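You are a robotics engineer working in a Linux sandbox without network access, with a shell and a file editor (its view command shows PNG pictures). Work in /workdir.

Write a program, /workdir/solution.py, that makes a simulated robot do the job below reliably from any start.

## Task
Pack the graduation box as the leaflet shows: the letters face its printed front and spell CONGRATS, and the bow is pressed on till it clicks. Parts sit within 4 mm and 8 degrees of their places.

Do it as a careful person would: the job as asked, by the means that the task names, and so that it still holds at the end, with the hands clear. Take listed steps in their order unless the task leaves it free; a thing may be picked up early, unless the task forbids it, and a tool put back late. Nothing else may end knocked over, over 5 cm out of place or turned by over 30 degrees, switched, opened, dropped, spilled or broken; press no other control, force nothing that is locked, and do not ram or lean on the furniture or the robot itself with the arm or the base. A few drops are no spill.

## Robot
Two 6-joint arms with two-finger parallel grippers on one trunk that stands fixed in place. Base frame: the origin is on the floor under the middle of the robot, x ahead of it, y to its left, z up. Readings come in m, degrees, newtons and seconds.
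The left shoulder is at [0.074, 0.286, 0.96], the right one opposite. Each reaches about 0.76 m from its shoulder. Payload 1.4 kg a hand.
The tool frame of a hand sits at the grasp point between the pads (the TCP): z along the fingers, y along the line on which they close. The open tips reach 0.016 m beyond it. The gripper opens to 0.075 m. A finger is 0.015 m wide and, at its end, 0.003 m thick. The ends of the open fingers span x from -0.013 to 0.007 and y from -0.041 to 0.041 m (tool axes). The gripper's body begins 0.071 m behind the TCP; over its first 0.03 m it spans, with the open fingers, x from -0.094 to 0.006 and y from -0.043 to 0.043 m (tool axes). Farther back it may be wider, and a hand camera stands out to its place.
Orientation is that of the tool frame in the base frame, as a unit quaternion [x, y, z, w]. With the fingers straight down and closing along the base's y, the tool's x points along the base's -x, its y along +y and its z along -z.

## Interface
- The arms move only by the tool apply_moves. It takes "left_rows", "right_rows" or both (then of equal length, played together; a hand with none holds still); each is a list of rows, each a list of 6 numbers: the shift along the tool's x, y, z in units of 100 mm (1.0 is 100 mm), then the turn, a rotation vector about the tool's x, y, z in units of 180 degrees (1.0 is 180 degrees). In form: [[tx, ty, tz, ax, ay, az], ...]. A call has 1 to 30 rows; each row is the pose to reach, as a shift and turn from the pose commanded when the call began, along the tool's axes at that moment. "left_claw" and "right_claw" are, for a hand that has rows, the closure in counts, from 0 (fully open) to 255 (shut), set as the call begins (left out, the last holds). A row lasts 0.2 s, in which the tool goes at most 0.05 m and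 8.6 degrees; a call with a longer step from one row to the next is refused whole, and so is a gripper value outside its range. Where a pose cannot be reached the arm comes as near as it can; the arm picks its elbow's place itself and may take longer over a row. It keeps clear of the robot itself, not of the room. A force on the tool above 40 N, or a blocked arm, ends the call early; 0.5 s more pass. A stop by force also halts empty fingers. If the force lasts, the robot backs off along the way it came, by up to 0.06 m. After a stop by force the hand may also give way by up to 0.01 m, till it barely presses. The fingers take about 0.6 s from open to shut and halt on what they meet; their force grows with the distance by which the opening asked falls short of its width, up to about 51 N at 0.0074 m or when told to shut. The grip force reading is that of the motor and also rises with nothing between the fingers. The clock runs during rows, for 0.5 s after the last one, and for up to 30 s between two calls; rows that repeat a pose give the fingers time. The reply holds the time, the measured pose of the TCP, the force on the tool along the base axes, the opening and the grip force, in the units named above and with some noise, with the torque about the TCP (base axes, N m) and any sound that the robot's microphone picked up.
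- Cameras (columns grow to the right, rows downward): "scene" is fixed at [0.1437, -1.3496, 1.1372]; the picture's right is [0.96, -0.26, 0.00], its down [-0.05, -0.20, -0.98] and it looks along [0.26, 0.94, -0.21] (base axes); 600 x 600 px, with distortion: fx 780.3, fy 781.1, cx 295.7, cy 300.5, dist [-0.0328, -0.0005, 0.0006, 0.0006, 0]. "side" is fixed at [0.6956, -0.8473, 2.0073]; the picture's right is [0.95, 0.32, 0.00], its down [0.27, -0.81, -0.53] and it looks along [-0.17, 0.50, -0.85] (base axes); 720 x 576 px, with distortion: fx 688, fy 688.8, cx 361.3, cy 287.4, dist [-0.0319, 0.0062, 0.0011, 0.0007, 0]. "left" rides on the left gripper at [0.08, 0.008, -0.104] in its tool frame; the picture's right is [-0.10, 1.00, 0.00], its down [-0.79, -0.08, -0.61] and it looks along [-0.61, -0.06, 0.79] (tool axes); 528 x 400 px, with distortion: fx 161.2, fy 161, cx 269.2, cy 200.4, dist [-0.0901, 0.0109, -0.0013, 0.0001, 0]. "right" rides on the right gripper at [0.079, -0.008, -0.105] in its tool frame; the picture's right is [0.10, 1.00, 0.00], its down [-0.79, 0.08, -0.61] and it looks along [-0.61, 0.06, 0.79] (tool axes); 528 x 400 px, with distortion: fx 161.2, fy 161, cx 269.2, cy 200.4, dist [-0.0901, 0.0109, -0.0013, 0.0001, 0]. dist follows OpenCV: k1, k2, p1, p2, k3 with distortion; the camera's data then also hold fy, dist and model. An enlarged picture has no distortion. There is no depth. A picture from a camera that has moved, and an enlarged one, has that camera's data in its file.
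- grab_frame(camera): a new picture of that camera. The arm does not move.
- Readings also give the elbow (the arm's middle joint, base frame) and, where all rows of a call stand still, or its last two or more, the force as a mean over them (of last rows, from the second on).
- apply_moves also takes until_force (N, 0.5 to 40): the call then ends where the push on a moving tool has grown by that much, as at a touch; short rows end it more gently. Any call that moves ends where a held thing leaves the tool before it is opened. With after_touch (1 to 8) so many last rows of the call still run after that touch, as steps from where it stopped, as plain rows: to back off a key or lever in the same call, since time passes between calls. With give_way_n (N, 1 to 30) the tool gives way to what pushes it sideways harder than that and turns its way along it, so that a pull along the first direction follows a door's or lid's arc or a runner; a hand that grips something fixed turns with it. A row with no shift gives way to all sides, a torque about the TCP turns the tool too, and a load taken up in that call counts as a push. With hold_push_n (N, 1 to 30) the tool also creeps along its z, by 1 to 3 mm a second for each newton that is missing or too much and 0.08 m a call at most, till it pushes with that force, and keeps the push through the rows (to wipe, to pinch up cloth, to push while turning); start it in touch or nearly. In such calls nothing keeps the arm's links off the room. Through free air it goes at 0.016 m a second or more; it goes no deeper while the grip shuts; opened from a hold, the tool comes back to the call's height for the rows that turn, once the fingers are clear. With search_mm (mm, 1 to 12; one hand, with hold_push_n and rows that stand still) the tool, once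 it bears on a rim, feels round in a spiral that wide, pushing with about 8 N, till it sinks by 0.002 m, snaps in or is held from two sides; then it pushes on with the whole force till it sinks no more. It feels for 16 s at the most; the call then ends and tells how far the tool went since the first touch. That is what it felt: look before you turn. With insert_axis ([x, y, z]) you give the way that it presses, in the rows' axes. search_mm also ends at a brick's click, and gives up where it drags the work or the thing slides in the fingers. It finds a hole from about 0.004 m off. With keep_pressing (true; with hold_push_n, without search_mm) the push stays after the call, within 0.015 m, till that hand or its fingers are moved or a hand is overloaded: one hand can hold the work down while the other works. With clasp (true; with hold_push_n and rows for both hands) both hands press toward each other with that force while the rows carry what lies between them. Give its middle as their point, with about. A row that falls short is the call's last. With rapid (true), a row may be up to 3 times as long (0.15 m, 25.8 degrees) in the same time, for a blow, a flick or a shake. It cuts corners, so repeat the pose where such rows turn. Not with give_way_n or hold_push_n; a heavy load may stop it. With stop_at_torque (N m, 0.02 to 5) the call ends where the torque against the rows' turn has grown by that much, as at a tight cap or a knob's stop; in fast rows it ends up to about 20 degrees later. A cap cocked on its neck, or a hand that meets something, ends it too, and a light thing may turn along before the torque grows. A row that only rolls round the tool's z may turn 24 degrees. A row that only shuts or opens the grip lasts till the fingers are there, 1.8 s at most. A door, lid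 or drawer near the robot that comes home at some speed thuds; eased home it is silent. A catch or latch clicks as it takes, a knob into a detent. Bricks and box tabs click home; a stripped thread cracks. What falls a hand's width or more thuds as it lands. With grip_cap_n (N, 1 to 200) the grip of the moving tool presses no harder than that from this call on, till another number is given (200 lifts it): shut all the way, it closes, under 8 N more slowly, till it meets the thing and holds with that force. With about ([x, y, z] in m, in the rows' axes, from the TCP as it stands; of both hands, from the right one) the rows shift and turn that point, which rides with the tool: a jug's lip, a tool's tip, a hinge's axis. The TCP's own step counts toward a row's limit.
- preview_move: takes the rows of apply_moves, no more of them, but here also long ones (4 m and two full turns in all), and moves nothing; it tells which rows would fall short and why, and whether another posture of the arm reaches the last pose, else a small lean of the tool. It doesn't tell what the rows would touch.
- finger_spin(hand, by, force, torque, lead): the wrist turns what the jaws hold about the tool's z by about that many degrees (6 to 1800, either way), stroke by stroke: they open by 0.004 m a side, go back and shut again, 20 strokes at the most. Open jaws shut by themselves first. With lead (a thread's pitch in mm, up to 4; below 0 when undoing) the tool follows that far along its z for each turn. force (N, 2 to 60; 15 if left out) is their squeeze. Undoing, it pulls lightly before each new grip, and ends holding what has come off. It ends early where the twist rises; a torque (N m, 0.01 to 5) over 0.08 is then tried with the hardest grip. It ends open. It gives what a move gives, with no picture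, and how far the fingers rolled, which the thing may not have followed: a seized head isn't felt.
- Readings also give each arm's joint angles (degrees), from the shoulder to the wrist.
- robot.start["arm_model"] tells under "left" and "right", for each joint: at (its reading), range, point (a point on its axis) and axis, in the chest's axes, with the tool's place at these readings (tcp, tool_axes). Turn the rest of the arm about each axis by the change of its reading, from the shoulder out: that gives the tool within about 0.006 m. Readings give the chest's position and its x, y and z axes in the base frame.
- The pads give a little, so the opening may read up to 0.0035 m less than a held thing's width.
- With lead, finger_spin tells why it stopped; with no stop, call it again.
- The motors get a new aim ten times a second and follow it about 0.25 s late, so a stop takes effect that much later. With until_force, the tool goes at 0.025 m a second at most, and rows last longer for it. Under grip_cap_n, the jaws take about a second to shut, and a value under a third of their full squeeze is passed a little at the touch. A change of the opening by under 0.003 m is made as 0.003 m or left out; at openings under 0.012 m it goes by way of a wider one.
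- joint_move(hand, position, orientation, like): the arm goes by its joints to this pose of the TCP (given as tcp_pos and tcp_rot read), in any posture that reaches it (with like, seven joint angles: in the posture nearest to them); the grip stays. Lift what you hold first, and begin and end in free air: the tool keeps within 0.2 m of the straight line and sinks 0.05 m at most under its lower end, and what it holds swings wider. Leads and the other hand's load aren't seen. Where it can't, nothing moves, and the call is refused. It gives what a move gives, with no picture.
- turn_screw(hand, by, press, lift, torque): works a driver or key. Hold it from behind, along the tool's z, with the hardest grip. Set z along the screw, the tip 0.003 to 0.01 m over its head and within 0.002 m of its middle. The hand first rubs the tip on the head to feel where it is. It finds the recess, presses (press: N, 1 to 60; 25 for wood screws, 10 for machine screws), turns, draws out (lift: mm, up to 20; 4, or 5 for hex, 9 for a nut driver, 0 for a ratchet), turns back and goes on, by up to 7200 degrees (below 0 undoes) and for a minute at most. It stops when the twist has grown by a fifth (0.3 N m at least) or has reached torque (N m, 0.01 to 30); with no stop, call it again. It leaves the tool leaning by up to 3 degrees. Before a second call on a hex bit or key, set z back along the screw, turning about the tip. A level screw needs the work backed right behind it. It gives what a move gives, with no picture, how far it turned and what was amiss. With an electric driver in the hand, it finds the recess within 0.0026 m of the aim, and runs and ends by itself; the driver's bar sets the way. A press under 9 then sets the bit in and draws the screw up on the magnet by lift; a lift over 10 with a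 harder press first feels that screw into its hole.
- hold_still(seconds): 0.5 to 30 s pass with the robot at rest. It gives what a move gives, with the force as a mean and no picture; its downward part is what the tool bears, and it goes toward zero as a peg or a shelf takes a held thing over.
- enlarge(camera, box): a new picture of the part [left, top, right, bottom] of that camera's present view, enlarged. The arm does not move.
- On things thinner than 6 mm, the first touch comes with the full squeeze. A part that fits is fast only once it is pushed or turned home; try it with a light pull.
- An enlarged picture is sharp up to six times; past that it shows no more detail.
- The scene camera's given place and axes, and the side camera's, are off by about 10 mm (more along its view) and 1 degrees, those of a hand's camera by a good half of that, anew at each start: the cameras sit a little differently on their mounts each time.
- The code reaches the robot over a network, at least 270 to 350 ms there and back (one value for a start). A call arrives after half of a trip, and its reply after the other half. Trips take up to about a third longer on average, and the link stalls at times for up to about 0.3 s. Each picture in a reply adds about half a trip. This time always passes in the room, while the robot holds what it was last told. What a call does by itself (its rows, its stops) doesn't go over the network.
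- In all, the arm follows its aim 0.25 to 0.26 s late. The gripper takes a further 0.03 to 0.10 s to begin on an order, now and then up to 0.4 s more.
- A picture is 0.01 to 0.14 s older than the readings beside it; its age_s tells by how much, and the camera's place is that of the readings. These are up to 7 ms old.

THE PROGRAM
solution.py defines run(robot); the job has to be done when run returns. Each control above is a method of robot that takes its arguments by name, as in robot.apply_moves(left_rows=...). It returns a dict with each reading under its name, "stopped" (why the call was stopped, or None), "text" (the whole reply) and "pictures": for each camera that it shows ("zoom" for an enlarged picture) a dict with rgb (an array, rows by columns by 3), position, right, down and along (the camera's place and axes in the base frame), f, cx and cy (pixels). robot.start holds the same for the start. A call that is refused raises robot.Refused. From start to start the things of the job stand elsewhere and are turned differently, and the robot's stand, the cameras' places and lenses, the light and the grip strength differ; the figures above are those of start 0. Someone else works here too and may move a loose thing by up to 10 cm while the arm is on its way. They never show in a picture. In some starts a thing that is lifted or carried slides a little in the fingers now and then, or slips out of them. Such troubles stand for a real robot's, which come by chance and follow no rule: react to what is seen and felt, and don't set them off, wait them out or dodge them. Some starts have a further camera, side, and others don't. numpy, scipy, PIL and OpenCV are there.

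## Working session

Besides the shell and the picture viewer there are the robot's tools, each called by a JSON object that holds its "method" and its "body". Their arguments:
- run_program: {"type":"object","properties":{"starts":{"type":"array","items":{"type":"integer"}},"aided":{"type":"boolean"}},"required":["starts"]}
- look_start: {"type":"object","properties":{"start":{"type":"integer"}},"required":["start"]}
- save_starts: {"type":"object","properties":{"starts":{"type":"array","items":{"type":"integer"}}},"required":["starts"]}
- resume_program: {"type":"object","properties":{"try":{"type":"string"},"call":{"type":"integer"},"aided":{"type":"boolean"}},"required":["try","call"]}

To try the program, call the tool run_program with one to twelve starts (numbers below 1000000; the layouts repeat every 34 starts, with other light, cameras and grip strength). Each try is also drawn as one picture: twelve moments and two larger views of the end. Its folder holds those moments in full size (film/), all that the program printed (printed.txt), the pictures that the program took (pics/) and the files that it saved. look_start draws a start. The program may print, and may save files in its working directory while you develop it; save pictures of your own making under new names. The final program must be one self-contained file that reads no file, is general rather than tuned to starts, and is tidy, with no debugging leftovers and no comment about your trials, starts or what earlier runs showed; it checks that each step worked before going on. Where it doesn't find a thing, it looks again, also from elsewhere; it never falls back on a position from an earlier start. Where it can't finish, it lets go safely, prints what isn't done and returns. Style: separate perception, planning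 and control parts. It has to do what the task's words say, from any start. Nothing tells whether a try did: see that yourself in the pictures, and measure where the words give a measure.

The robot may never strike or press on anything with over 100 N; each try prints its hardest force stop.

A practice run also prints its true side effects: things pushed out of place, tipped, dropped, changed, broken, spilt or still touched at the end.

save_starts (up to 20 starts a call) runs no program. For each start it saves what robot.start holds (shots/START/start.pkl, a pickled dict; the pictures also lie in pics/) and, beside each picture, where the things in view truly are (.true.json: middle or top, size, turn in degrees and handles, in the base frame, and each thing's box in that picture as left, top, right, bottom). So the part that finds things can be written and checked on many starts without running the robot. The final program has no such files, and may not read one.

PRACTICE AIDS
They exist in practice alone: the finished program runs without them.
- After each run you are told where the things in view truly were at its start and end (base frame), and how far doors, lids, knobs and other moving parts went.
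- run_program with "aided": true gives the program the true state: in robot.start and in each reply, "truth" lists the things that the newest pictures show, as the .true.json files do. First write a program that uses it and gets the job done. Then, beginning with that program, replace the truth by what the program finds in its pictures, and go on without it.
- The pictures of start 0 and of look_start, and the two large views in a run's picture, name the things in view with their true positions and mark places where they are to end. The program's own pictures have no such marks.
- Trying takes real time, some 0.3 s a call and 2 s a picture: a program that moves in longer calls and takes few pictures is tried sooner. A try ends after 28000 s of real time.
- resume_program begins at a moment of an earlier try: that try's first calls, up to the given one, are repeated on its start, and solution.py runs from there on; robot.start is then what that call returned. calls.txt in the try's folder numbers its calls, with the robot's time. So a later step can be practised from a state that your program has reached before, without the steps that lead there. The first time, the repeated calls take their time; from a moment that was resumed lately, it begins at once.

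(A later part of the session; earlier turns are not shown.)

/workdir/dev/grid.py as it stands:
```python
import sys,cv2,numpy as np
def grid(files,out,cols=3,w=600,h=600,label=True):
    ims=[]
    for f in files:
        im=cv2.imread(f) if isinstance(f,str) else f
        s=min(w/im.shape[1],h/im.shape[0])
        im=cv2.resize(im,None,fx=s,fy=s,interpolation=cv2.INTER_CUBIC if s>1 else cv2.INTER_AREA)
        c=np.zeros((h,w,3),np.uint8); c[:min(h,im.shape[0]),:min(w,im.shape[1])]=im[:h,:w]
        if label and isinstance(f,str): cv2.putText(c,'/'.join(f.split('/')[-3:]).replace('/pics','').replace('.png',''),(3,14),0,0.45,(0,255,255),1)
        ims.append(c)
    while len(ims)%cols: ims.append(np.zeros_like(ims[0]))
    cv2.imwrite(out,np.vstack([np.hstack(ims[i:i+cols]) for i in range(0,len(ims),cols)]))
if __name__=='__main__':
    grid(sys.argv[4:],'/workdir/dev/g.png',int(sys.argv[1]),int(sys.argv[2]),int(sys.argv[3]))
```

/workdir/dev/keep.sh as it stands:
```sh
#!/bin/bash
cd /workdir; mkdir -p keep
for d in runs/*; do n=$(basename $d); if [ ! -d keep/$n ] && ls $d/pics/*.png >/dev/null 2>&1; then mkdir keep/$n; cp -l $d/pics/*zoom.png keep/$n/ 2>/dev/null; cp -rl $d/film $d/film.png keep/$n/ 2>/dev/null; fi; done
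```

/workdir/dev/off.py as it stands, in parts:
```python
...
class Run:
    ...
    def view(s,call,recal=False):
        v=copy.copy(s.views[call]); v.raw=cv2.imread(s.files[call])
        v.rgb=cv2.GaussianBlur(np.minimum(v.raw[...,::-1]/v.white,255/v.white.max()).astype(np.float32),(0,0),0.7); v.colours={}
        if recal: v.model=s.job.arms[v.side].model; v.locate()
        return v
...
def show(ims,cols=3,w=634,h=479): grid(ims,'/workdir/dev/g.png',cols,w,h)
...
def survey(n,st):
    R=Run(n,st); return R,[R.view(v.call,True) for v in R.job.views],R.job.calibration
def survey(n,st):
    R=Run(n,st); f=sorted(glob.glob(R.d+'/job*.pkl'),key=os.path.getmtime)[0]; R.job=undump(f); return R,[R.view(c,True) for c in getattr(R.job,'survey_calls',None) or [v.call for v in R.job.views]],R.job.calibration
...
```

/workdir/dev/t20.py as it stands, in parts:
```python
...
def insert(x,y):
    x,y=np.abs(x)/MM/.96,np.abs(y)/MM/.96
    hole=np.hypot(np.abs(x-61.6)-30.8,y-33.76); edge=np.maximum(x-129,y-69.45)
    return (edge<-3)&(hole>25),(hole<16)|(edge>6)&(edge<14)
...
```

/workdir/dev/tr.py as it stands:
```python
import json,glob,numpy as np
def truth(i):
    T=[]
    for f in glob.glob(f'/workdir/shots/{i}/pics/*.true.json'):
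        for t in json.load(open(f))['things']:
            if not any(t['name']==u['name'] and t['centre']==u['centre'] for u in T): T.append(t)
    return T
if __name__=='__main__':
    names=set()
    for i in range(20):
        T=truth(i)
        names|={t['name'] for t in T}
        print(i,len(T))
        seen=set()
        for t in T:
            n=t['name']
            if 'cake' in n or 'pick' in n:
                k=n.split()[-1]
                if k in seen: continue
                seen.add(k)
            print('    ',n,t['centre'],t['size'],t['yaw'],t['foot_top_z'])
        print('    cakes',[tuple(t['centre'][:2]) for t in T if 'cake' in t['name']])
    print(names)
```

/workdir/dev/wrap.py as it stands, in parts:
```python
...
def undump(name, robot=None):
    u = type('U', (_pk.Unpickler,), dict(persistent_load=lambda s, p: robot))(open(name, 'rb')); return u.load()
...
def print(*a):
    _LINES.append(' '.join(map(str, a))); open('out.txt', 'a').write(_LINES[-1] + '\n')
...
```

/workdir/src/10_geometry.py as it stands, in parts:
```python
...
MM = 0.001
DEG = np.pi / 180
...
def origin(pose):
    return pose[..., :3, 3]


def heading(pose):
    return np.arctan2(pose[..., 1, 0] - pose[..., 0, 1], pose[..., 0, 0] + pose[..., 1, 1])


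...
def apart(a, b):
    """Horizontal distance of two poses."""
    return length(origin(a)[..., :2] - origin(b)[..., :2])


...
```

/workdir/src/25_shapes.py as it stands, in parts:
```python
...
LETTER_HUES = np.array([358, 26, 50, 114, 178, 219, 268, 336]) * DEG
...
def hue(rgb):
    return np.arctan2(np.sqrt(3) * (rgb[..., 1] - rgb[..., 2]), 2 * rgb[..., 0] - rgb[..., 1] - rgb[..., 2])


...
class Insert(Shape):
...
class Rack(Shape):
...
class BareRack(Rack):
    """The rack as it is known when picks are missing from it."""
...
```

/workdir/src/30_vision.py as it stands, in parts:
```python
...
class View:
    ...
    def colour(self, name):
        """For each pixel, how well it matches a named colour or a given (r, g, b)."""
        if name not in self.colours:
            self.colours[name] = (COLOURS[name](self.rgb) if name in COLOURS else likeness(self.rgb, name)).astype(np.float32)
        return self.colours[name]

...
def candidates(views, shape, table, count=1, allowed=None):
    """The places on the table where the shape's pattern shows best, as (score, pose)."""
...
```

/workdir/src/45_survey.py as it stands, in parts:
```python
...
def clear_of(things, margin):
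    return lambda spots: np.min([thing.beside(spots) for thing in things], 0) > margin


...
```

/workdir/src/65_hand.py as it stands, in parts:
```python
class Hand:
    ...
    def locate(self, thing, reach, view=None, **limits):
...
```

View /workdir/runs/074_start38/film.png

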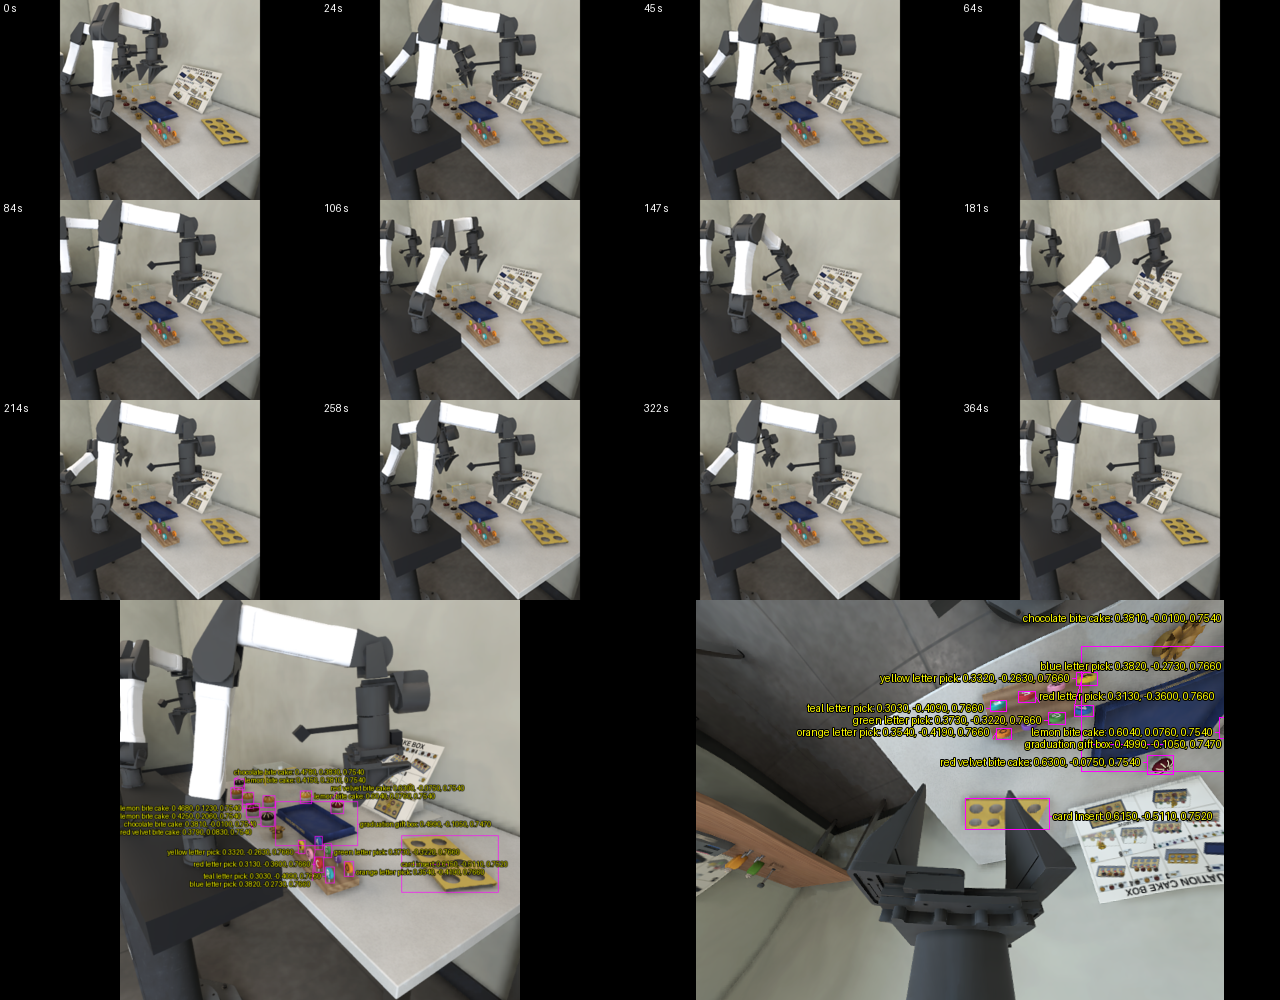

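```bash
cd /workdir/dev; ls ../runs/073_start38; cat > t150.py <<'EOF'
from off import *
R=Run(74,38)
calls=[34,36,38,40,42,44,46,79,81,83,85,87]
V=[R.view(c) for c in calls]
for v in V: v.locate()
table=0.735; 
for sc in (0.93,0.96,0.99):
    print(sc,[(round(s,2),origin(p),heading(p)/DEG) for s,p in candidates(V,Rack(sc),table,3)])
ims=[]
for v in V[-3:]:
    ims.append(v.raw); 
for v in V[-3:]:
    ims.append(cv2.cvtColor((v.colour('vivid')*255).astype(np.uint8),cv2.COLOR_GRAY2BGR)); print(v.white)
show(ims)
EOF
python3 t150.py
```

```text
job114.pkl
job150.pkl
job181.pkl
job221.pkl
job252.pkl
job283.pkl
job316.pkl
job365.pkl
job399.pkl
job430.pkl
out.txt
pics
printed.txt
solution.py
0.93 [(0.44, array([ 0.346, -0.341,  0.735]), np.float64(78.0)), (0.35, array([ 0.334, -0.389,  0.735]), np.float64(75.0)), (0.34, array([ 0.355, -0.299,  0.735]), np.float64(78.0))]
0.96 [(0.43, array([ 0.343, -0.344,  0.735]), np.float64(78.0)), (0.36, array([ 0.355, -0.296,  0.735]), np.float64(78.0)), (0.33, array([ 0.364, -0.248,  0.735]), np.float64(78.0))]
0.99 [(0.42, array([ 0.343, -0.344,  0.735]), np.float64(78.0)), (0.34, array([ 0.352, -0.296,  0.735]), np.float64(78.0)), (0.34, array([ 0.394, -0.101,  0.735]), np.float64(78.0))]
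[262.266 166.125 121.553]
[229.295 145.24  106.272]
[208.678 132.181  96.717]
```

View /workdir/dev/g.png

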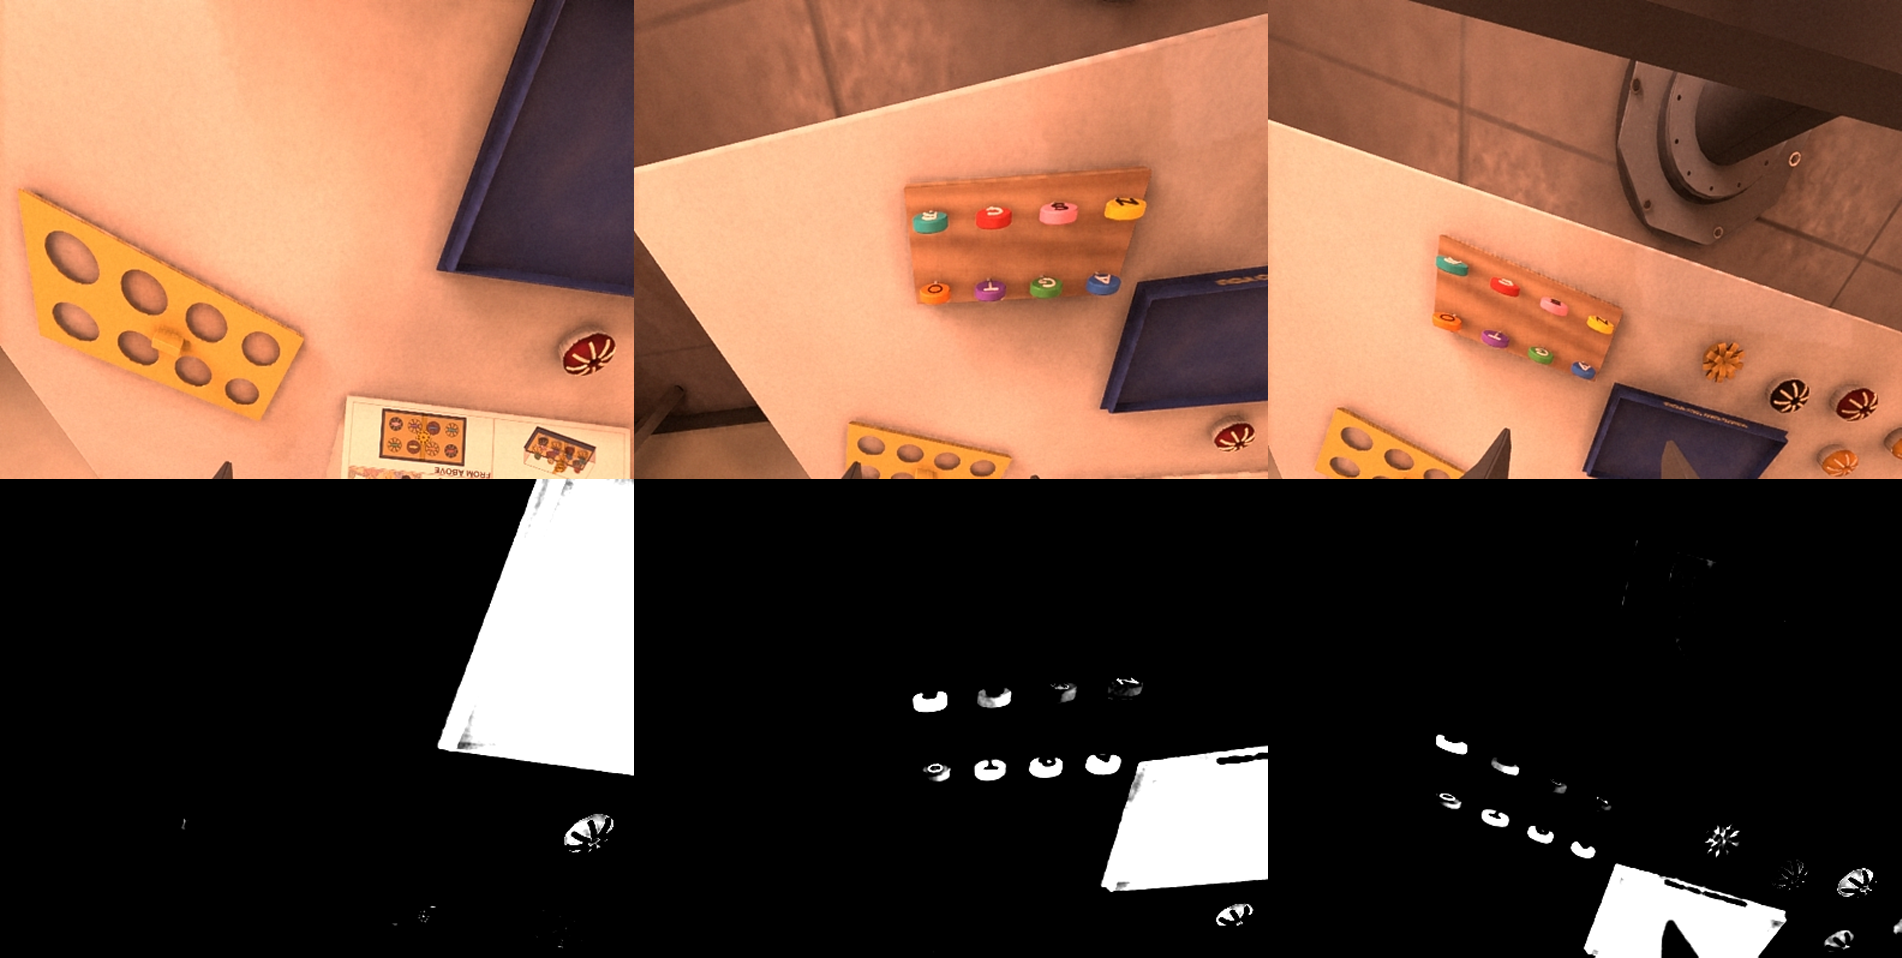

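```bash
cd /workdir/dev; cat t136.py; cat keep.sh; ls ../keep | tr '\n' ' '
```

```text
from off import *
import multiprocessing as mp
def one(d):
    n,st=int(d.split('/')[-1][:3]),int(d.split('start')[-1])
    try: R,V,C=survey(n,st)
    except Exception as e: return ''
    S=R.job.scene; out=[]
    for col in ('gold','deep gold'):
        sh=Lid(S.scale); sh.plan_colour=col
        f=candidates(V,sh,S.table,1,clear_of([S.box,S.insert,S.rack],0.04))[0]; out.append('%.2f/%d'%(f[0],apart(f[1],S.lid.pose)/MM))
    return '%d_%d %s;'%(n,st,' '.join(out))
cv2.setNumThreads(1)
print(*mp.Pool(2).map(one,[d for d in sorted(glob.glob('/workdir/runs/0[4-9]*')) if glob.glob(d+'/job[789]?.pkl')]))
#!/bin/bash
cd /workdir; mkdir -p keep
for d in runs/*; do n=$(basename $d); if [ ! -d keep/$n ] && ls $d/pics/*.png >/dev/null 2>&1; then mkdir keep/$n; cp -l $d/pics/*zoom.png keep/$n/ 2>/dev/null; cp -rl $d/film $d/film.png keep/$n/ 2>/dev/null; fi; done
002_start0 026_start12 027_start12 028_start12 029_start12 030_start12 030_start2 031_start12 031_start2 032_start0 032_start46 033_start46 034_start46 035_start46 036_start46 037_start0 038_start0 038_start1 038_start3 038_start4 039_start3 040_start3 041_start37 042_start3 043_start1 043_start15 043_start4 043_start5 043_start6 043_start7 043_start8 043_start9 044_start1 044_start15 044_start3 044_start5 044_start6 044_start7 044_start8 044_start9 045_start3 046_start3 047_start3 048_start1 048_start10 048_start11 048_start14 048_start2 048_start3 048_start5 048_start8 049_start3 050_start2 050_start8 051_start2 051_start8 052_start8 053_start8 054_start8 055_start2 055_start8 056_start10 057_start10 057_start8 058_start10 058_start8 059_start2 059_start8 060_start2 061_start2 061_start8 062_start12 062_start13 062_start16 062_start8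 063_start0 063_start12 063_start14 063_start42 064_start14 064_start15 064_start2 064_start9 065_start14 066_start17 066_start18 066_start19 066_start9 068_start52 068_start53 069_start52 070_start53 071_start39 071_start41 071_start51 071_start86 072_start35 072_start37 072_start43 072_start45 072_start47 072_start48 072_start73 072_start76 073_start120 073_start34 073_start36 073_start38 073_start40 073_start44 073_start49 073_start50 073_start75 073_start80 073_start85 073_start87 074_start38 074_start44 074_start69 074_start71 074_start75 074_start77 074_start81 074_start82 final_073.py 
```

```bash
cd /workdir/dev; cat > t151.py <<'EOF'
from off import *
import multiprocessing as mp
def one(d):
    n,st=int(d.split('/')[-1][:3]),int(d.split('start')[-1])
    try: R,V,C=survey(n,st)
    except Exception as e: return ''
    S=R.job.scene; out=[]
    for sh in (Rack(S.scale),BareRack(S.scale)):
        F=candidates(V,sh,S.table,3,clear_of([S.box,S.insert],0.04)); out.append(' '.join('%.2f/%d'%(f[0],apart(f[1],S.rack.pose)/MM) for f in F))
    F=candidates(V,Insert(S.scale),S.table,2,clear_of([S.box],0.04)); out.append(' '.join('%.2f/%d'%(f[0],apart(f[1],S.insert.pose)/MM) for f in F))
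    return '%d_%d %s  %s\n'%(n,st,' | '.join(out),np.round(V[-1].white))
cv2.setNumThreads(1)
print(*mp.Pool(2).map(one,[d for d in sorted(glob.glob('/workdir/runs/0[4-9]*')) if glob.glob(d+'/job[789]?.pkl')]))
EOF
time python3 t151.py
```

```text
41_37 0.71/0 0.57/45 0.55/51 | 0.92/8 0.57/36 0.55/900 | 0.99/3 0.75/54  [208. 197. 199.]
 43_1 0.79/0 0.65/51 0.57/51 | 0.94/12 0.61/45 0.60/40 | 1.00/0 0.75/57  [195. 189. 188.]
 43_15 0.68/0 0.56/45 0.49/49 | 0.93/4 0.60/42 0.58/37 | 0.99/0 0.76/54  [182. 182. 170.]
 43_4 0.65/0 0.47/52 0.45/48 | 0.93/4 0.68/1030 0.58/37 | 0.99/0 0.75/59  [231. 213. 191.]
 43_5 0.78/0 0.62/51 0.60/48 | 0.98/9 0.60/40 0.57/45 | 1.00/0 0.75/56  [212. 200. 191.]
 43_6 0.58/0 0.46/45 0.44/42 | 0.83/4 0.54/944 0.52/1001 | 1.00/0 0.75/54  [201. 197. 182.]
 43_7 0.81/0 0.63/51 0.61/54 | 0.84/0 0.57/876 0.55/84 | 1.00/0 0.76/55  [164. 147. 136.]
 43_8 0.86/0 0.65/45 0.61/52 | 0.97/6 0.63/39 0.59/41 | 1.00/0 0.76/54  [193. 201. 157.]
 43_9 0.69/0 0.53/53 0.53/50 | 0.96/10 0.70/990 0.60/37 | 0.96/0 0.73/59  [154. 162. 148.]
 44_1 0.78/0 0.61/51 0.57/51 | 0.94/12 0.63/42 0.60/43 | 1.00/0 0.76/57  [196. 191. 190.]
 44_15 0.69/0 0.57/45 0.49/49 | 0.94/6 0.61/42 0.59/39 | 0.98/0 0.76/57  [181. 181. 170.]
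 44_3 0.76/0 0.61/48 0.61/48 | 0.89/6 0.57/40 0.51/45 | 0.99/0 0.74/56  [156. 160. 162.]
 44_5 0.84/0 0.66/48 0.64/51 | 0.98/6 0.59/40 0.58/45 | 1.00/0 0.76/56  [221. 209. 200.]
 44_6 0.64/0 0.51/45 0.48/45 | 0.83/6 0.54/944 0.53/1001 | 0.99/0 0.75/54  [201. 197. 182.]
 44_7 0.79/0 0.62/48 0.60/51 | 0.85/3 0.58/878 0.54/939 | 1.00/0 0.76/55  [162. 145. 135.]
 44_8 0.83/0 0.65/45 0.61/49 | 0.96/6 0.62/39 0.60/41 | 0.99/0 0.76/54  [192. 200. 157.]
 44_9 0.71/0 0.54/50 0.54/53 | 0.97/9 0.69/987 0.60/40 | 0.90/0 0.72/58  [154. 162. 148.]
 48_1 0.81/0 0.66/51 0.63/51 | 0.95/9 0.62/45 0.60/40 | 1.00/0 0.75/57  [203. 197. 196.]
 48_10 0.90/0 0.70/51 0.64/48 | 0.95/6 0.60/39 0.59/42 | 1.00/0 0.75/56  [163. 166. 172.]
 48_11 0.60/0 0.47/49 0.43/49 | 0.90/3 0.58/40 0.57/953 | 0.99/0 0.74/54  [194. 192. 177.]
 48_14 0.66/0 0.50/49 0.47/42 | 0.69/6 0.51/476 0.46/913 | 0.79/0 0.66/55  [254. 254. 236.]
 48_2 0.86/0 0.62/48 0.58/45 | 0.95/6 0.58/45 0.57/40 | 0.99/0 0.75/56  [200. 174. 148.]
 48_3 0.77/0 0.60/48 0.59/48 | 0.91/9 0.57/42 0.51/42 | 0.99/0 0.75/56  [160. 165. 166.]
 48_5 0.84/0 0.66/51 0.63/48 | 0.98/9 0.60/40 0.56/45 | 1.00/0 0.75/56  [220. 208. 199.]
 48_8 0.87/0 0.64/48 0.61/46 | 0.97/6 0.62/42 0.60/39 | 1.00/0 0.76/54  [193. 200. 157.]
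 50_2 0.87/0 0.61/48 0.58/45 | 0.95/6 0.58/45 0.56/40 | 0.99/0 0.75/52  [201. 175. 149.]
 50_8 0.84/0 0.67/45 0.62/49 | 0.97/6 0.63/39 0.59/41 | 1.00/0 0.76/54  [192. 199. 156.]
 51_2 0.91/0 0.63/48 0.62/48 | 0.94/6 0.58/40 0.57/45 | 0.99/0 0.75/56  [200. 174. 149.]
 51_8 0.84/0 0.66/45 0.61/52 | 0.97/6 0.62/39 0.60/41 | 1.00/0 0.76/54  [193. 201. 158.]
 52_8 0.81/0 0.62/49 0.58/45 | 0.96/3 0.62/39 0.59/40 | 0.99/0 0.75/54  [196. 203. 160.]
 55_2 0.86/0 0.61/48 0.58/45 | 0.95/6 0.58/45 0.57/40 | 0.99/0 0.74/52  [199. 173. 148.]
 55_8 0.85/0 0.64/48 0.59/46 | 0.97/6 0.62/42 0.60/39 | 1.00/0 0.76/54  [193. 200. 157.]
 56_10 0.87/0 0.65/48 0.64/51 | 0.95/9 0.60/41 0.59/42 | 0.99/0 0.76/59  [178. 182. 188.]
 57_10 0.92/0 0.69/51 0.65/48 | 0.96/6 0.60/39 0.59/42 | 1.00/0 0.75/56  [163. 166. 172.]
 57_8 0.81/0 0.64/45 0.58/52 | 0.96/6 0.64/36 0.59/44 | 1.00/0 0.76/54  [193. 200. 157.]
 58_10 0.86/0 0.66/54 0.62/51 | 0.95/6 0.60/40 0.59/42 | 0.98/0 0.75/58  [183. 187. 194.]
 58_8 0.87/0 0.64/45 0.60/49 | 0.97/6 0.63/39 0.59/41 | 1.00/0 0.76/54  [193. 200. 157.]
 59_2 0.92/0 0.66/51 0.63/45 | 0.94/6 0.59/45 0.56/40 | 0.99/0 0.74/56  [200. 174. 148.]
 59_8 0.84/0 0.66/45 0.61/49 | 0.97/6 0.63/39 0.59/41 | 1.00/0 0.76/54  [193. 201. 157.]
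 60_2 0.92/0 0.64/48 0.63/48 | 0.95/6 0.58/40 0.57/45 | 0.99/0 0.75/55  [200. 174. 148.]
 61_2 0.85/0 0.62/48 0.58/48 | 0.94/6 0.58/45 0.57/40 | 0.99/0 0.75/55  [199. 174. 148.]
 61_8 0.85/0 0.61/52 0.58/45 | 0.97/6 0.63/42 0.59/39 | 1.00/0 0.76/54  [193. 201. 157.]
 62_12 0.83/0 0.64/51 0.62/53 | 0.84/4 0.53/39 0.51/41 | 0.99/0 0.74/57  [165. 173. 160.]
 62_13 0.55/0 0.46/49 0.42/52 | 0.85/6 0.64/316 0.57/286 | 0.98/0 0.76/55  [222. 216. 194.]
 62_16 0.70/0 0.55/56 0.55/46 | 0.91/3 0.58/942 0.58/40 | 0.99/0 0.74/58  [166. 157. 127.]
 62_8 0.82/0 0.65/52 0.61/42 | 0.97/4 0.63/42 0.59/37 | 1.00/0 0.76/54  [204. 212. 166.]
 63_0 0.71/0 0.58/52 0.50/48 | 0.91/9 0.60/42 0.59/39 | 0.95/0 0.74/60  [216. 209. 182.]
 63_12 0.79/0 0.62/51 0.59/53 | 0.84/4 0.52/39 0.51/41 | 0.99/0 0.73/57  [166. 173. 160.]
 63_14 0.66/0 0.50/46 0.48/49 | 0.70/6 0.52/476 0.46/913 | 0.79/0 0.64/57  [253. 254. 236.]
 63_42 0.65/0 0.51/46 0.48/48 | 0.89/9 0.60/39 0.57/42 | 0.99/0 0.75/54  [145. 148. 135.]
 64_14 0.67/0 0.50/49 0.49/46 | 0.70/4 0.51/478 0.47/913 | 0.78/0 0.64/55  [254. 254. 237.]
 64_15 0.76/0 0.57/48 0.53/49 | 0.94/6 0.62/42 0.58/39 | 0.99/3 0.76/54  [189. 189. 177.]
 64_2 0.85/0 0.62/48 0.59/45 | 0.95/6 0.59/45 0.57/40 | 0.99/0 0.74/52  [172. 150. 128.]
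 64_9 0.69/0 0.53/53 0.52/50 | 0.96/10 0.68/990 0.59/37 | 0.98/0 0.74/56  [154. 162. 148.]
 66_17 0.54/0 0.39/49 0.38/45 | 0.91/6 0.59/34 0.55/912 | 0.99/0 0.75/54  [191. 192. 171.]
 66_19 0.65/0 0.52/51 0.50/51 | 0.95/9 0.57/42 0.55/915 | 1.00/0 0.75/57  [206. 196. 180.]
 66_9 0.69/0 0.53/50 0.52/53 | 0.97/9 0.72/990 0.60/40 | 0.99/0 0.75/55  [154. 162. 148.]
 68_52 0.60/0 0.48/48 0.45/48 | 0.85/3 0.56/945 0.54/1003 | 0.95/0 0.71/56  [182. 177. 173.]
 68_53 0.77/0 0.58/48 0.57/51 | 0.93/12 0.56/36 0.54/47 | 1.00/0 0.75/57  [190. 213. 185.]
 71_39 0.58/0 0.49/51 0.45/48 | 0.93/9 0.65/441 0.61/427 | 1.00/0 0.75/58  [177. 162. 156.]
 71_41 0.62/0 0.50/51 0.50/48 | 0.85/0 0.55/935 0.54/81 | 1.00/0 0.75/55  [190. 208. 197.]
 71_51 0.63/0 0.45/53 0.43/49 | 0.86/3 0.56/41 0.56/971 | 0.99/0 0.75/57  [154. 150. 132.]
 71_86 0.69/0 0.53/51 0.50/51 | 0.91/3 0.59/42 0.58/42 | 0.93/0 0.70/57  [219. 226. 224.]
 72_35 0.71/0 0.59/51 0.57/51 | 0.92/12 0.62/745 0.61/46 | 1.00/0 0.76/57  [157. 156. 151.]
 72_37 0.72/0 0.54/48 0.52/48 | 0.92/9 0.56/39 0.51/45 | 1.00/0 0.75/56  [203. 193. 195.]
 72_43 0.67/0 0.51/53 0.51/50 | 1.00/9 0.72/991 0.61/42 | 0.98/0 0.74/58  [177. 172. 161.]
 72_47 0.62/0 0.52/52 0.45/49 | 0.89/4 0.56/892 0.56/37 | 0.99/0 0.76/55  [152. 152. 148.]
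 72_48 0.75/0 0.58/49 0.54/56 | 0.86/3 0.54/40 0.52/39 | 0.99/0 0.77/55  [199. 182. 168.]
 72_73 0.77/0 0.57/51 0.54/51 | 0.95/9 0.59/40 0.56/45 | 0.99/0 0.73/58  [178. 182. 188.]
 72_76 0.61/0 0.49/48 0.47/46 | 0.91/9 0.63/39 0.56/44 | 0.99/0 0.75/54  [215. 210. 196.]
 73_120 0.69/0 0.53/45 0.49/51 | 0.83/4 0.59/945 0.56/1004 | 0.90/0 0.68/57  [196. 197. 188.]
 73_34 0.80/0 0.57/52 0.57/54 | 0.91/9 0.59/42 0.58/41 | 0.98/0 0.75/57  [191. 199. 174.]
 73_36 0.69/0 0.54/51 0.50/45 | 0.93/6 0.58/42 0.55/42 | 0.98/0 0.75/55  [226. 219. 197.]
 73_40 0.75/0 0.59/45 0.58/48 | 0.87/0 0.56/42 0.53/42 | 1.00/0 0.75/54  [166. 176. 162.]
  73_49 0.71/0 0.50/49 0.49/48 | 0.96/6 0.60/45 0.59/35 | 0.99/0 0.76/54  [213. 205. 183.]
 73_50 0.65/0 0.51/53 0.46/46 | 0.96/6 0.61/39 0.60/42 | 1.00/0 0.75/54  [159. 141. 131.]
  73_80 0.79/0 0.63/53 0.62/52 | 0.85/6 0.66/214 0.55/1148 | 0.99/0 0.74/57  [174. 165. 161.]
 73_85 0.61/0 0.43/46 0.41/49 | 0.94/4 0.59/40 0.54/918 | 1.00/0 0.76/54  [179. 186. 164.]
 73_87 0.77/0 0.57/51 0.55/51 | 0.96/9 0.59/36 0.55/915 | 0.99/0 0.75/57  [186. 198. 177.]
 74_44 0.86/0 0.63/48 0.63/48 | 0.96/9 0.61/42 0.60/40 | 0.99/0 0.75/59  [179. 183. 153.]
 74_69 0.74/0 0.60/48 0.57/54 | 0.92/12 0.61/43 0.60/43 | 1.00/0 0.75/57  [174. 185. 163.]
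 74_71 0.71/0 0.55/48 0.55/48 | 0.94/6 0.57/39 0.54/45 | 0.99/0 0.74/56  [178. 174. 161.]
 74_75 0.67/0 0.54/45 0.53/48 | 0.86/3 0.55/84 0.54/873 | 0.99/0 0.76/58  [255. 237. 233.]
 74_77 0.68/0 0.54/50 0.51/49 | 0.99/9 0.72/987 0.61/42 | 0.99/0 0.74/58  [198. 199. 183.]
 74_81 0.67/0 0.54/49 0.47/49 | 0.89/6 0.56/977 0.55/889 | 0.99/0 0.76/53  [173. 168. 156.]
 74_82 0.77/0 0.59/49 0.58/49 | 0.88/3 0.55/37 0.53/42 | 1.00/0 0.77/55  [193. 182. 164.]

real	3m40.782s
user	6m22.102s
sys	0m9.663s
```

```bash
cd /workdir/dev; cat > t152.py <<'EOF'
from off import *
j=undump('/workdir/runs/073_start38/job114.pkl')
for p in j.scene.picks+j.scene.cakes+[j.scene.bow]: print(p.name,np.array(p.shape.tint),round(hue(np.array(p.shape.tint))/DEG%360),origin(p.pose))
print(LETTER_HUES/DEG, j.scene.table,j.scene.scale)
R=Run(74,38)
ims=[]
for c in (85,87,79):
    v=R.view(c); ims.append((np.clip(v.rgb[...,::-1]*200,0,255)).astype(np.uint8))
R=Run(43,4)
for c in R.job.views[-2:] if R.job else []: pass
R,V,C=survey(43,4)
for v in (V[-2],V[-1],V[-5]): ims.append((np.clip(v.rgb[...,::-1]*200,0,255)).astype(np.uint8))
show(ims)
for p in R.job.scene.picks: print(p.name,np.array(p.shape.tint),round(hue(np.array(p.shape.tint))/DEG%360),origin(p.pose))
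EOF
python3 t152.py; grep -v "^\[.*\(hover\|down\|miss\|gripped\|seated\)" ../runs/073_start38/out.txt | cut -c1-130 | head -60
```

```text
pick C [0.946 0.285 0.23 ] 4 [ 0.315 -0.359  0.741]
pick O [1.034 0.631 0.202] 31 [ 0.356 -0.418  0.741]
pick N [1.04  1.039 0.271] 60 [ 0.336 -0.264  0.741]
pick G [0.504 0.859 0.477] 116 [ 0.377 -0.323  0.741]
pick R [0.391 0.919 0.969] 184 [ 0.305 -0.407  0.741]
pick A [0.383 0.591 1.01 ] 221 [ 0.387 -0.275  0.741]
pick T [0.729 0.487 0.954] 271 [ 0.367 -0.37   0.741]
pick S [1.07  0.752 0.87 ] 339 [ 0.325 -0.312  0.741]
red velvet cake [0.455 0.168 0.098] 11 [ 0.63  -0.074  0.736]
chocolate cake [0.19  0.111 0.066] 21 [ 0.383 -0.011  0.736]
chocolate cake [0.169 0.12  0.094] 20 [0.479 0.383 0.736]
red velvet cake [0.396 0.12  0.124] 359 [0.379 0.082 0.736]
lemon cake [0.905 0.614 0.218] 35 [0.425 0.204 0.736]
lemon cake [0.923 0.62  0.227] 34 [0.469 0.123 0.736]
lemon cake [0.886 0.608 0.237] 35 [0.415 0.28  0.736]
lemon cake [0.937 0.657 0.312] 34 [0.604 0.076 0.736]
bow [0.802 0.601 0.265] 38 [ 0.355 -0.111  0.736]
[358.  26.  50. 114. 178. 219. 268. 336.] 0.7359340002636545 0.9524412642560689
== insert right tilt 36 cost 2.5 
[117] locate  insert     sup 1.00 n 295 d   3.8  -4.3   1.2 |  -0.2  -0.2   0.6 | truth   1.8  -2.2   1.6 yaw -89.4
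[119] locate  insert     sup 0.86 n 404 d  -1.7  -0.4  -1.5 |  -0.2  -0.3   0.0 | truth   0.0  -2.6   0.1 yaw -89.3
[123] locate  insert     sup 0.77 n 351 d  -0.7   0.5  -0.5 |  -0.3  -0.3   0.1 | truth  -0.6  -2.0  -0.4 yaw -89.2
[129] hold    insert     sup 0.85 n 347 d   0.6  -0.2   0.0 |  -0.1  -0.3   0.1 | truth  -0.1  -0.8  -1.8 yaw -89.5
[130] locate  box        sup 1.00 n 200 d   0.8   0.3  -0.7 |  -0.0  -0.1   0.0 | truth   0.9  -0.6  -0.2 yaw 89.9
[133] hold    insert     sup 0.84 n 348 d   0.3  -0.4   0.1 |  -0.0  -0.3   0.1 | truth  -0.1  -1.6  -0.6 yaw -89.7
[134] locate  box        sup 0.87 n 179 d  -0.5  -0.9  -0.8 |  -0.0  -0.0  -0.1 | truth   0.4  -1.4  -1.0 yaw 89.8
[138] hold    insert     sup 0.83 n 350 d   0.4  -0.5   0.0 |  -0.0  -0.3   0.1 | truth  -0.9  -1.3  -1.2 yaw -89.3
[139] locate  box        sup 0.90 n 174 d  -0.4   0.8  -0.3 |  -0.0   0.0   0.0 | truth  -0.0  -0.6  -1.3 yaw 89.8
[143] hold    insert     sup 0.88 n 349 d   0.3  -0.5   0.1 |  -0.0  -0.3   0.1 | truth  -0.7  -0.9  -1.1 yaw 89.9
[144] locate  box        sup 0.89 n 176 d   0.1  -0.1   0.3 |  -0.0  -0.0  -0.0 | truth   0.0  -0.8  -1.1 yaw 89.8
[147] hold    insert     sup 0.74 n  99 d   1.2  -0.3  -0.1 |  -0.0  -0.3   0.2 | truth   0.5  -1.2  -2.3 yaw -89.3
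[150] locate  insert     sup 0.93 n 167 d   0.7  -0.8  -0.0 |  -0.0  -0.1  -0.3 | truth   1.2  -1.9  -0.6 yaw -89.6
[150] result  insert       1.0   1.3  -0.0 yaw -0.4 True
== chocolate cake right tilt 28 cost 1.5 
[154] locate  chocolate  sup 0.89 n 222 d  -1.2   0.5  -0.1 |   0.2  -0.0   1.2 | truth   0.4  -0.3   0.9 yaw -22.3
[156] locate  chocolate  sup 0.74 n 291 d  -1.4  -0.1  -0.8 |  -0.5   0.8  -0.0 | truth  -0.7  -0.2   0.1 yaw -22.4
[160] locate  chocolate  sup 0.69 n 287 d  -0.2  -0.3  -0.4 |  -0.4   0.8   0.1 | truth  -0.9  -0.5  -0.3 yaw -22.3
[170] hold    chocolate  sup 0.77 n 210 d   1.3   1.2  -0.4 |  -0.0   0.4   0.0 | truth   0.7   0.2  -0.7 yaw -22.1
[171] locate  box        sup 1.00 n 171 d   0.7   0.5   0.4 |   0.1  -0.0  -0.0 | truth   0.7  -0.3  -0.6 yaw 89.8
[174] hold    chocolate  sup 0.76 n 212 d   1.1   1.2  -0.4 |   0.0   0.6   0.2 | truth   0.3   0.5  -1.1 yaw -22.1
[175] locate  box        sup 1.00 n 164 d  -0.5   0.2  -0.5 |   0.1   0.0   0.0 | truth   0.3  -0.1  -1.1 yaw 89.8
[178] hold    chocolate  sup 0.69 n 139 d  -0.1   0.1  -0.9 |  -2.4   3.3   0.6 | truth   0.0   0.3  -1.7 yaw -22.1
[181] locate  chocolate  sup 0.67 n 221 d   1.2   0.4   1.1 |  -0.1   0.2  -0.5 | truth   0.5  -0.7  -0.0 yaw 22.4
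[181] result  chocolate    1.8   0.4   1.1 yaw 89.6 True
== lemon cake right tilt 36 cost 2.4 
[185] locate  lemon cake sup 0.88 n 202 d  -1.2   0.3   0.3 |  -0.0  -0.1   1.2 | truth  -0.4   0.5   1.2 yaw 22.2
[187] locate  lemon cake sup 0.74 n 270 d  -1.0   0.1  -1.0 |  -0.9   0.5   0.4 | truth  -1.3   0.9   0.2 yaw -22.4
[191] locate  lemon cake sup 0.72 n 275 d   0.0  -0.9  -0.1 |  -0.7   0.6   0.4 | truth  -1.2  -0.1   0.1 yaw -22.0
[201] hold    lemon cake sup 0.76 n 193 d   1.6   1.6  -0.8 |  -0.9   1.3   0.7 | truth   1.7   0.1  -1.7 yaw -21.6
[202] locate  box        sup 0.99 n 167 d   0.8  -1.0   0.7 |   0.0   0.0  -0.0 | truth   1.1  -1.2  -0.4 yaw 89.7
[205] hold    lemon cake sup 0.63 n 188 d   1.7  -0.0  -0.4 |  -0.9   1.0  -1.9 | truth   1.4  -0.4  -1.1 yaw 20.7
[206] locate  box        sup 0.99 n 177 d  -0.3   0.7  -0.9 |   0.0  -0.1   0.0 | truth   0.8  -0.5  -1.3 yaw 89.8
[210] hold    lemon cake sup 0.61 n 192 d   2.0   0.0  -0.5 |  -1.3   0.8  -1.4 | truth   1.2  -0.1  -0.8 yaw 22.0
[211] locate  box        sup 1.00 n 173 d  -0.3  -0.9   0.2 |   0.1  -0.0  -0.0 | truth   0.4  -1.4  -1.1 yaw 89.8
[214] hold    lemon cake sup 0.47 n 112 d   2.3   1.0  -0.6 |  -1.5   2.4   0.4 | truth   1.8  -0.1  -0.8 yaw -21.4
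[221] locate  lemon cake sup 0.60 n 203 d  -1.5  -1.3   0.5 |  -0.4   1.0  -0.5 | truth   1.1  -1.0  -0.6 yaw -21.8
[221] result  lemon cake  -0.1  -1.3   0.5 yaw 31.5 True
== red velvet cake right tilt 20 cost 1.2 
[225] locate  red velvet sup 0.90 n 234 d  -1.4   1.2   0.7 |   0.3   0.0   0.0 | truth  -1.4   0.1   1.6 yaw -22.0
[227] locate  red velvet sup 0.83 n 229 d  -0.3  -0.0  -1.2 |  -0.0   0.1  -0.1 | truth  -1.6   0.2   0.4 yaw -22.1
[231] locate  red velvet sup 0.71 n 289 d   0.4  -1.2  -0.5 |  -0.8  -0.0  -0.2 | truth  -1.3  -0.7  -0.1 yaw -22.3
  [232] STOPPED ['stopped in row 2 (right hand): the held thing left the tool; the comma']
[241] hold    red velvet sup 0.79 n 211 d   1.2  -0.3  -0.9 |  -0.2   0.2  -0.4 | truth   1.0  -1.6  -1.7 yaw 22.4
[242] locate  box        sup 0.96 n 281 d  -0.1  -0.1   0.5 |  -0.0   0.0  -0.0 | truth   0.4  -1.5  -0.6 yaw 89.7
[245] hold    red velvet sup 0.89 n 218 d   1.1  -0.6  -0.8 |  -0.6   0.1  -0.8 | truth   1.1  -1.9  -1.5 yaw 21.5
[246] locate  box        sup 0.97 n 259 d  -0.5  -0.4  -0.5 |  -0.0  -0.1   0.0 | truth  -0.1  -1.8  -1.2 yaw 89.7
[249] hold    red velvet sup 0.85 n 145 d   0.5  -0.6  -0.5 |  -0.8   0.8  -0.6 | truth  -0.1  -1.6  -1.5 yaw 22.1
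[252] locate  red velvet sup 0.77 n 231 d   0.3   0.1   1.0 |  -0.1   0.2   0.5 | truth  -0.0  -1.5  -0.2 yaw -22.4
[252] result  red velvet   0.7  -1.1   1.0 yaw 0.9 True
== lemon cake right tilt 40 cost 3.9 
[256] locate  lemon cake sup 0.84 n 262 d  -1.0   1.5   1.4 |   0.1   0.5   1.4 | truth  -0.8  -0.4   2.3 yaw 22.4
[258] locate  lemon cake sup 0.75 n 267 d  -0.6   0.3  -1.6 |  -0.5   1.0   0.0 | truth  -1.2   0.1   0.7 yaw 22.5
[262] locate  lemon cake sup 0.75 n 271 d  -1.0  -1.4   0.3 |  -0.3   0.4 -43.3 | truth  -2.4  -1.4   1.1 yaw -20.9
[272] hold    lemon cake sup 0.73 n 185 d   0.9   2.0  -0.5 |  -0.6   1.3  -1.0 | truth   0.3  -0.0  -0.8 yaw -21.0
[273] locate  box        sup 0.99 n 237 d   0.9  -0.2   0.5 |  -0.0  -0.2   0.0 | truth   0.8  -2.1  -0.7 yaw 89.8
[276] hold    lemon cake sup 0.76 n 189 d   1.4   2.3  -0.6 |  -0.4   0.9  -1.1 | truth   1.3  -0.4  -0.8 yaw -21.3
[277] locate  box        sup 0.95 n 220 d  -0.0  -0.3  -0.2 |  -0.0  -0.2  -0.0 | truth   0.7  -2.4  -0.9 yaw 89.7
[280] hold    lemon cake sup 0.73 n 111 d   1.0   1.6  -0.7 |  -2.1   1.7  -1.3 | truth   0.6  -0.2  -1.1 yaw -22.3Traceback (most recent call last):
  File "/workdir/dev/t152.py", line 14, in <module>
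    for p in R.job.scene.picks: print(p.name,np.array(p.shape.tint),round(hue(np.array(p.shape.tint))/DEG%360),origin(p.pose))
                                                      ^^^^^^^^^^^^
AttributeError: 'Pick' object has no attribute 'tint'
```

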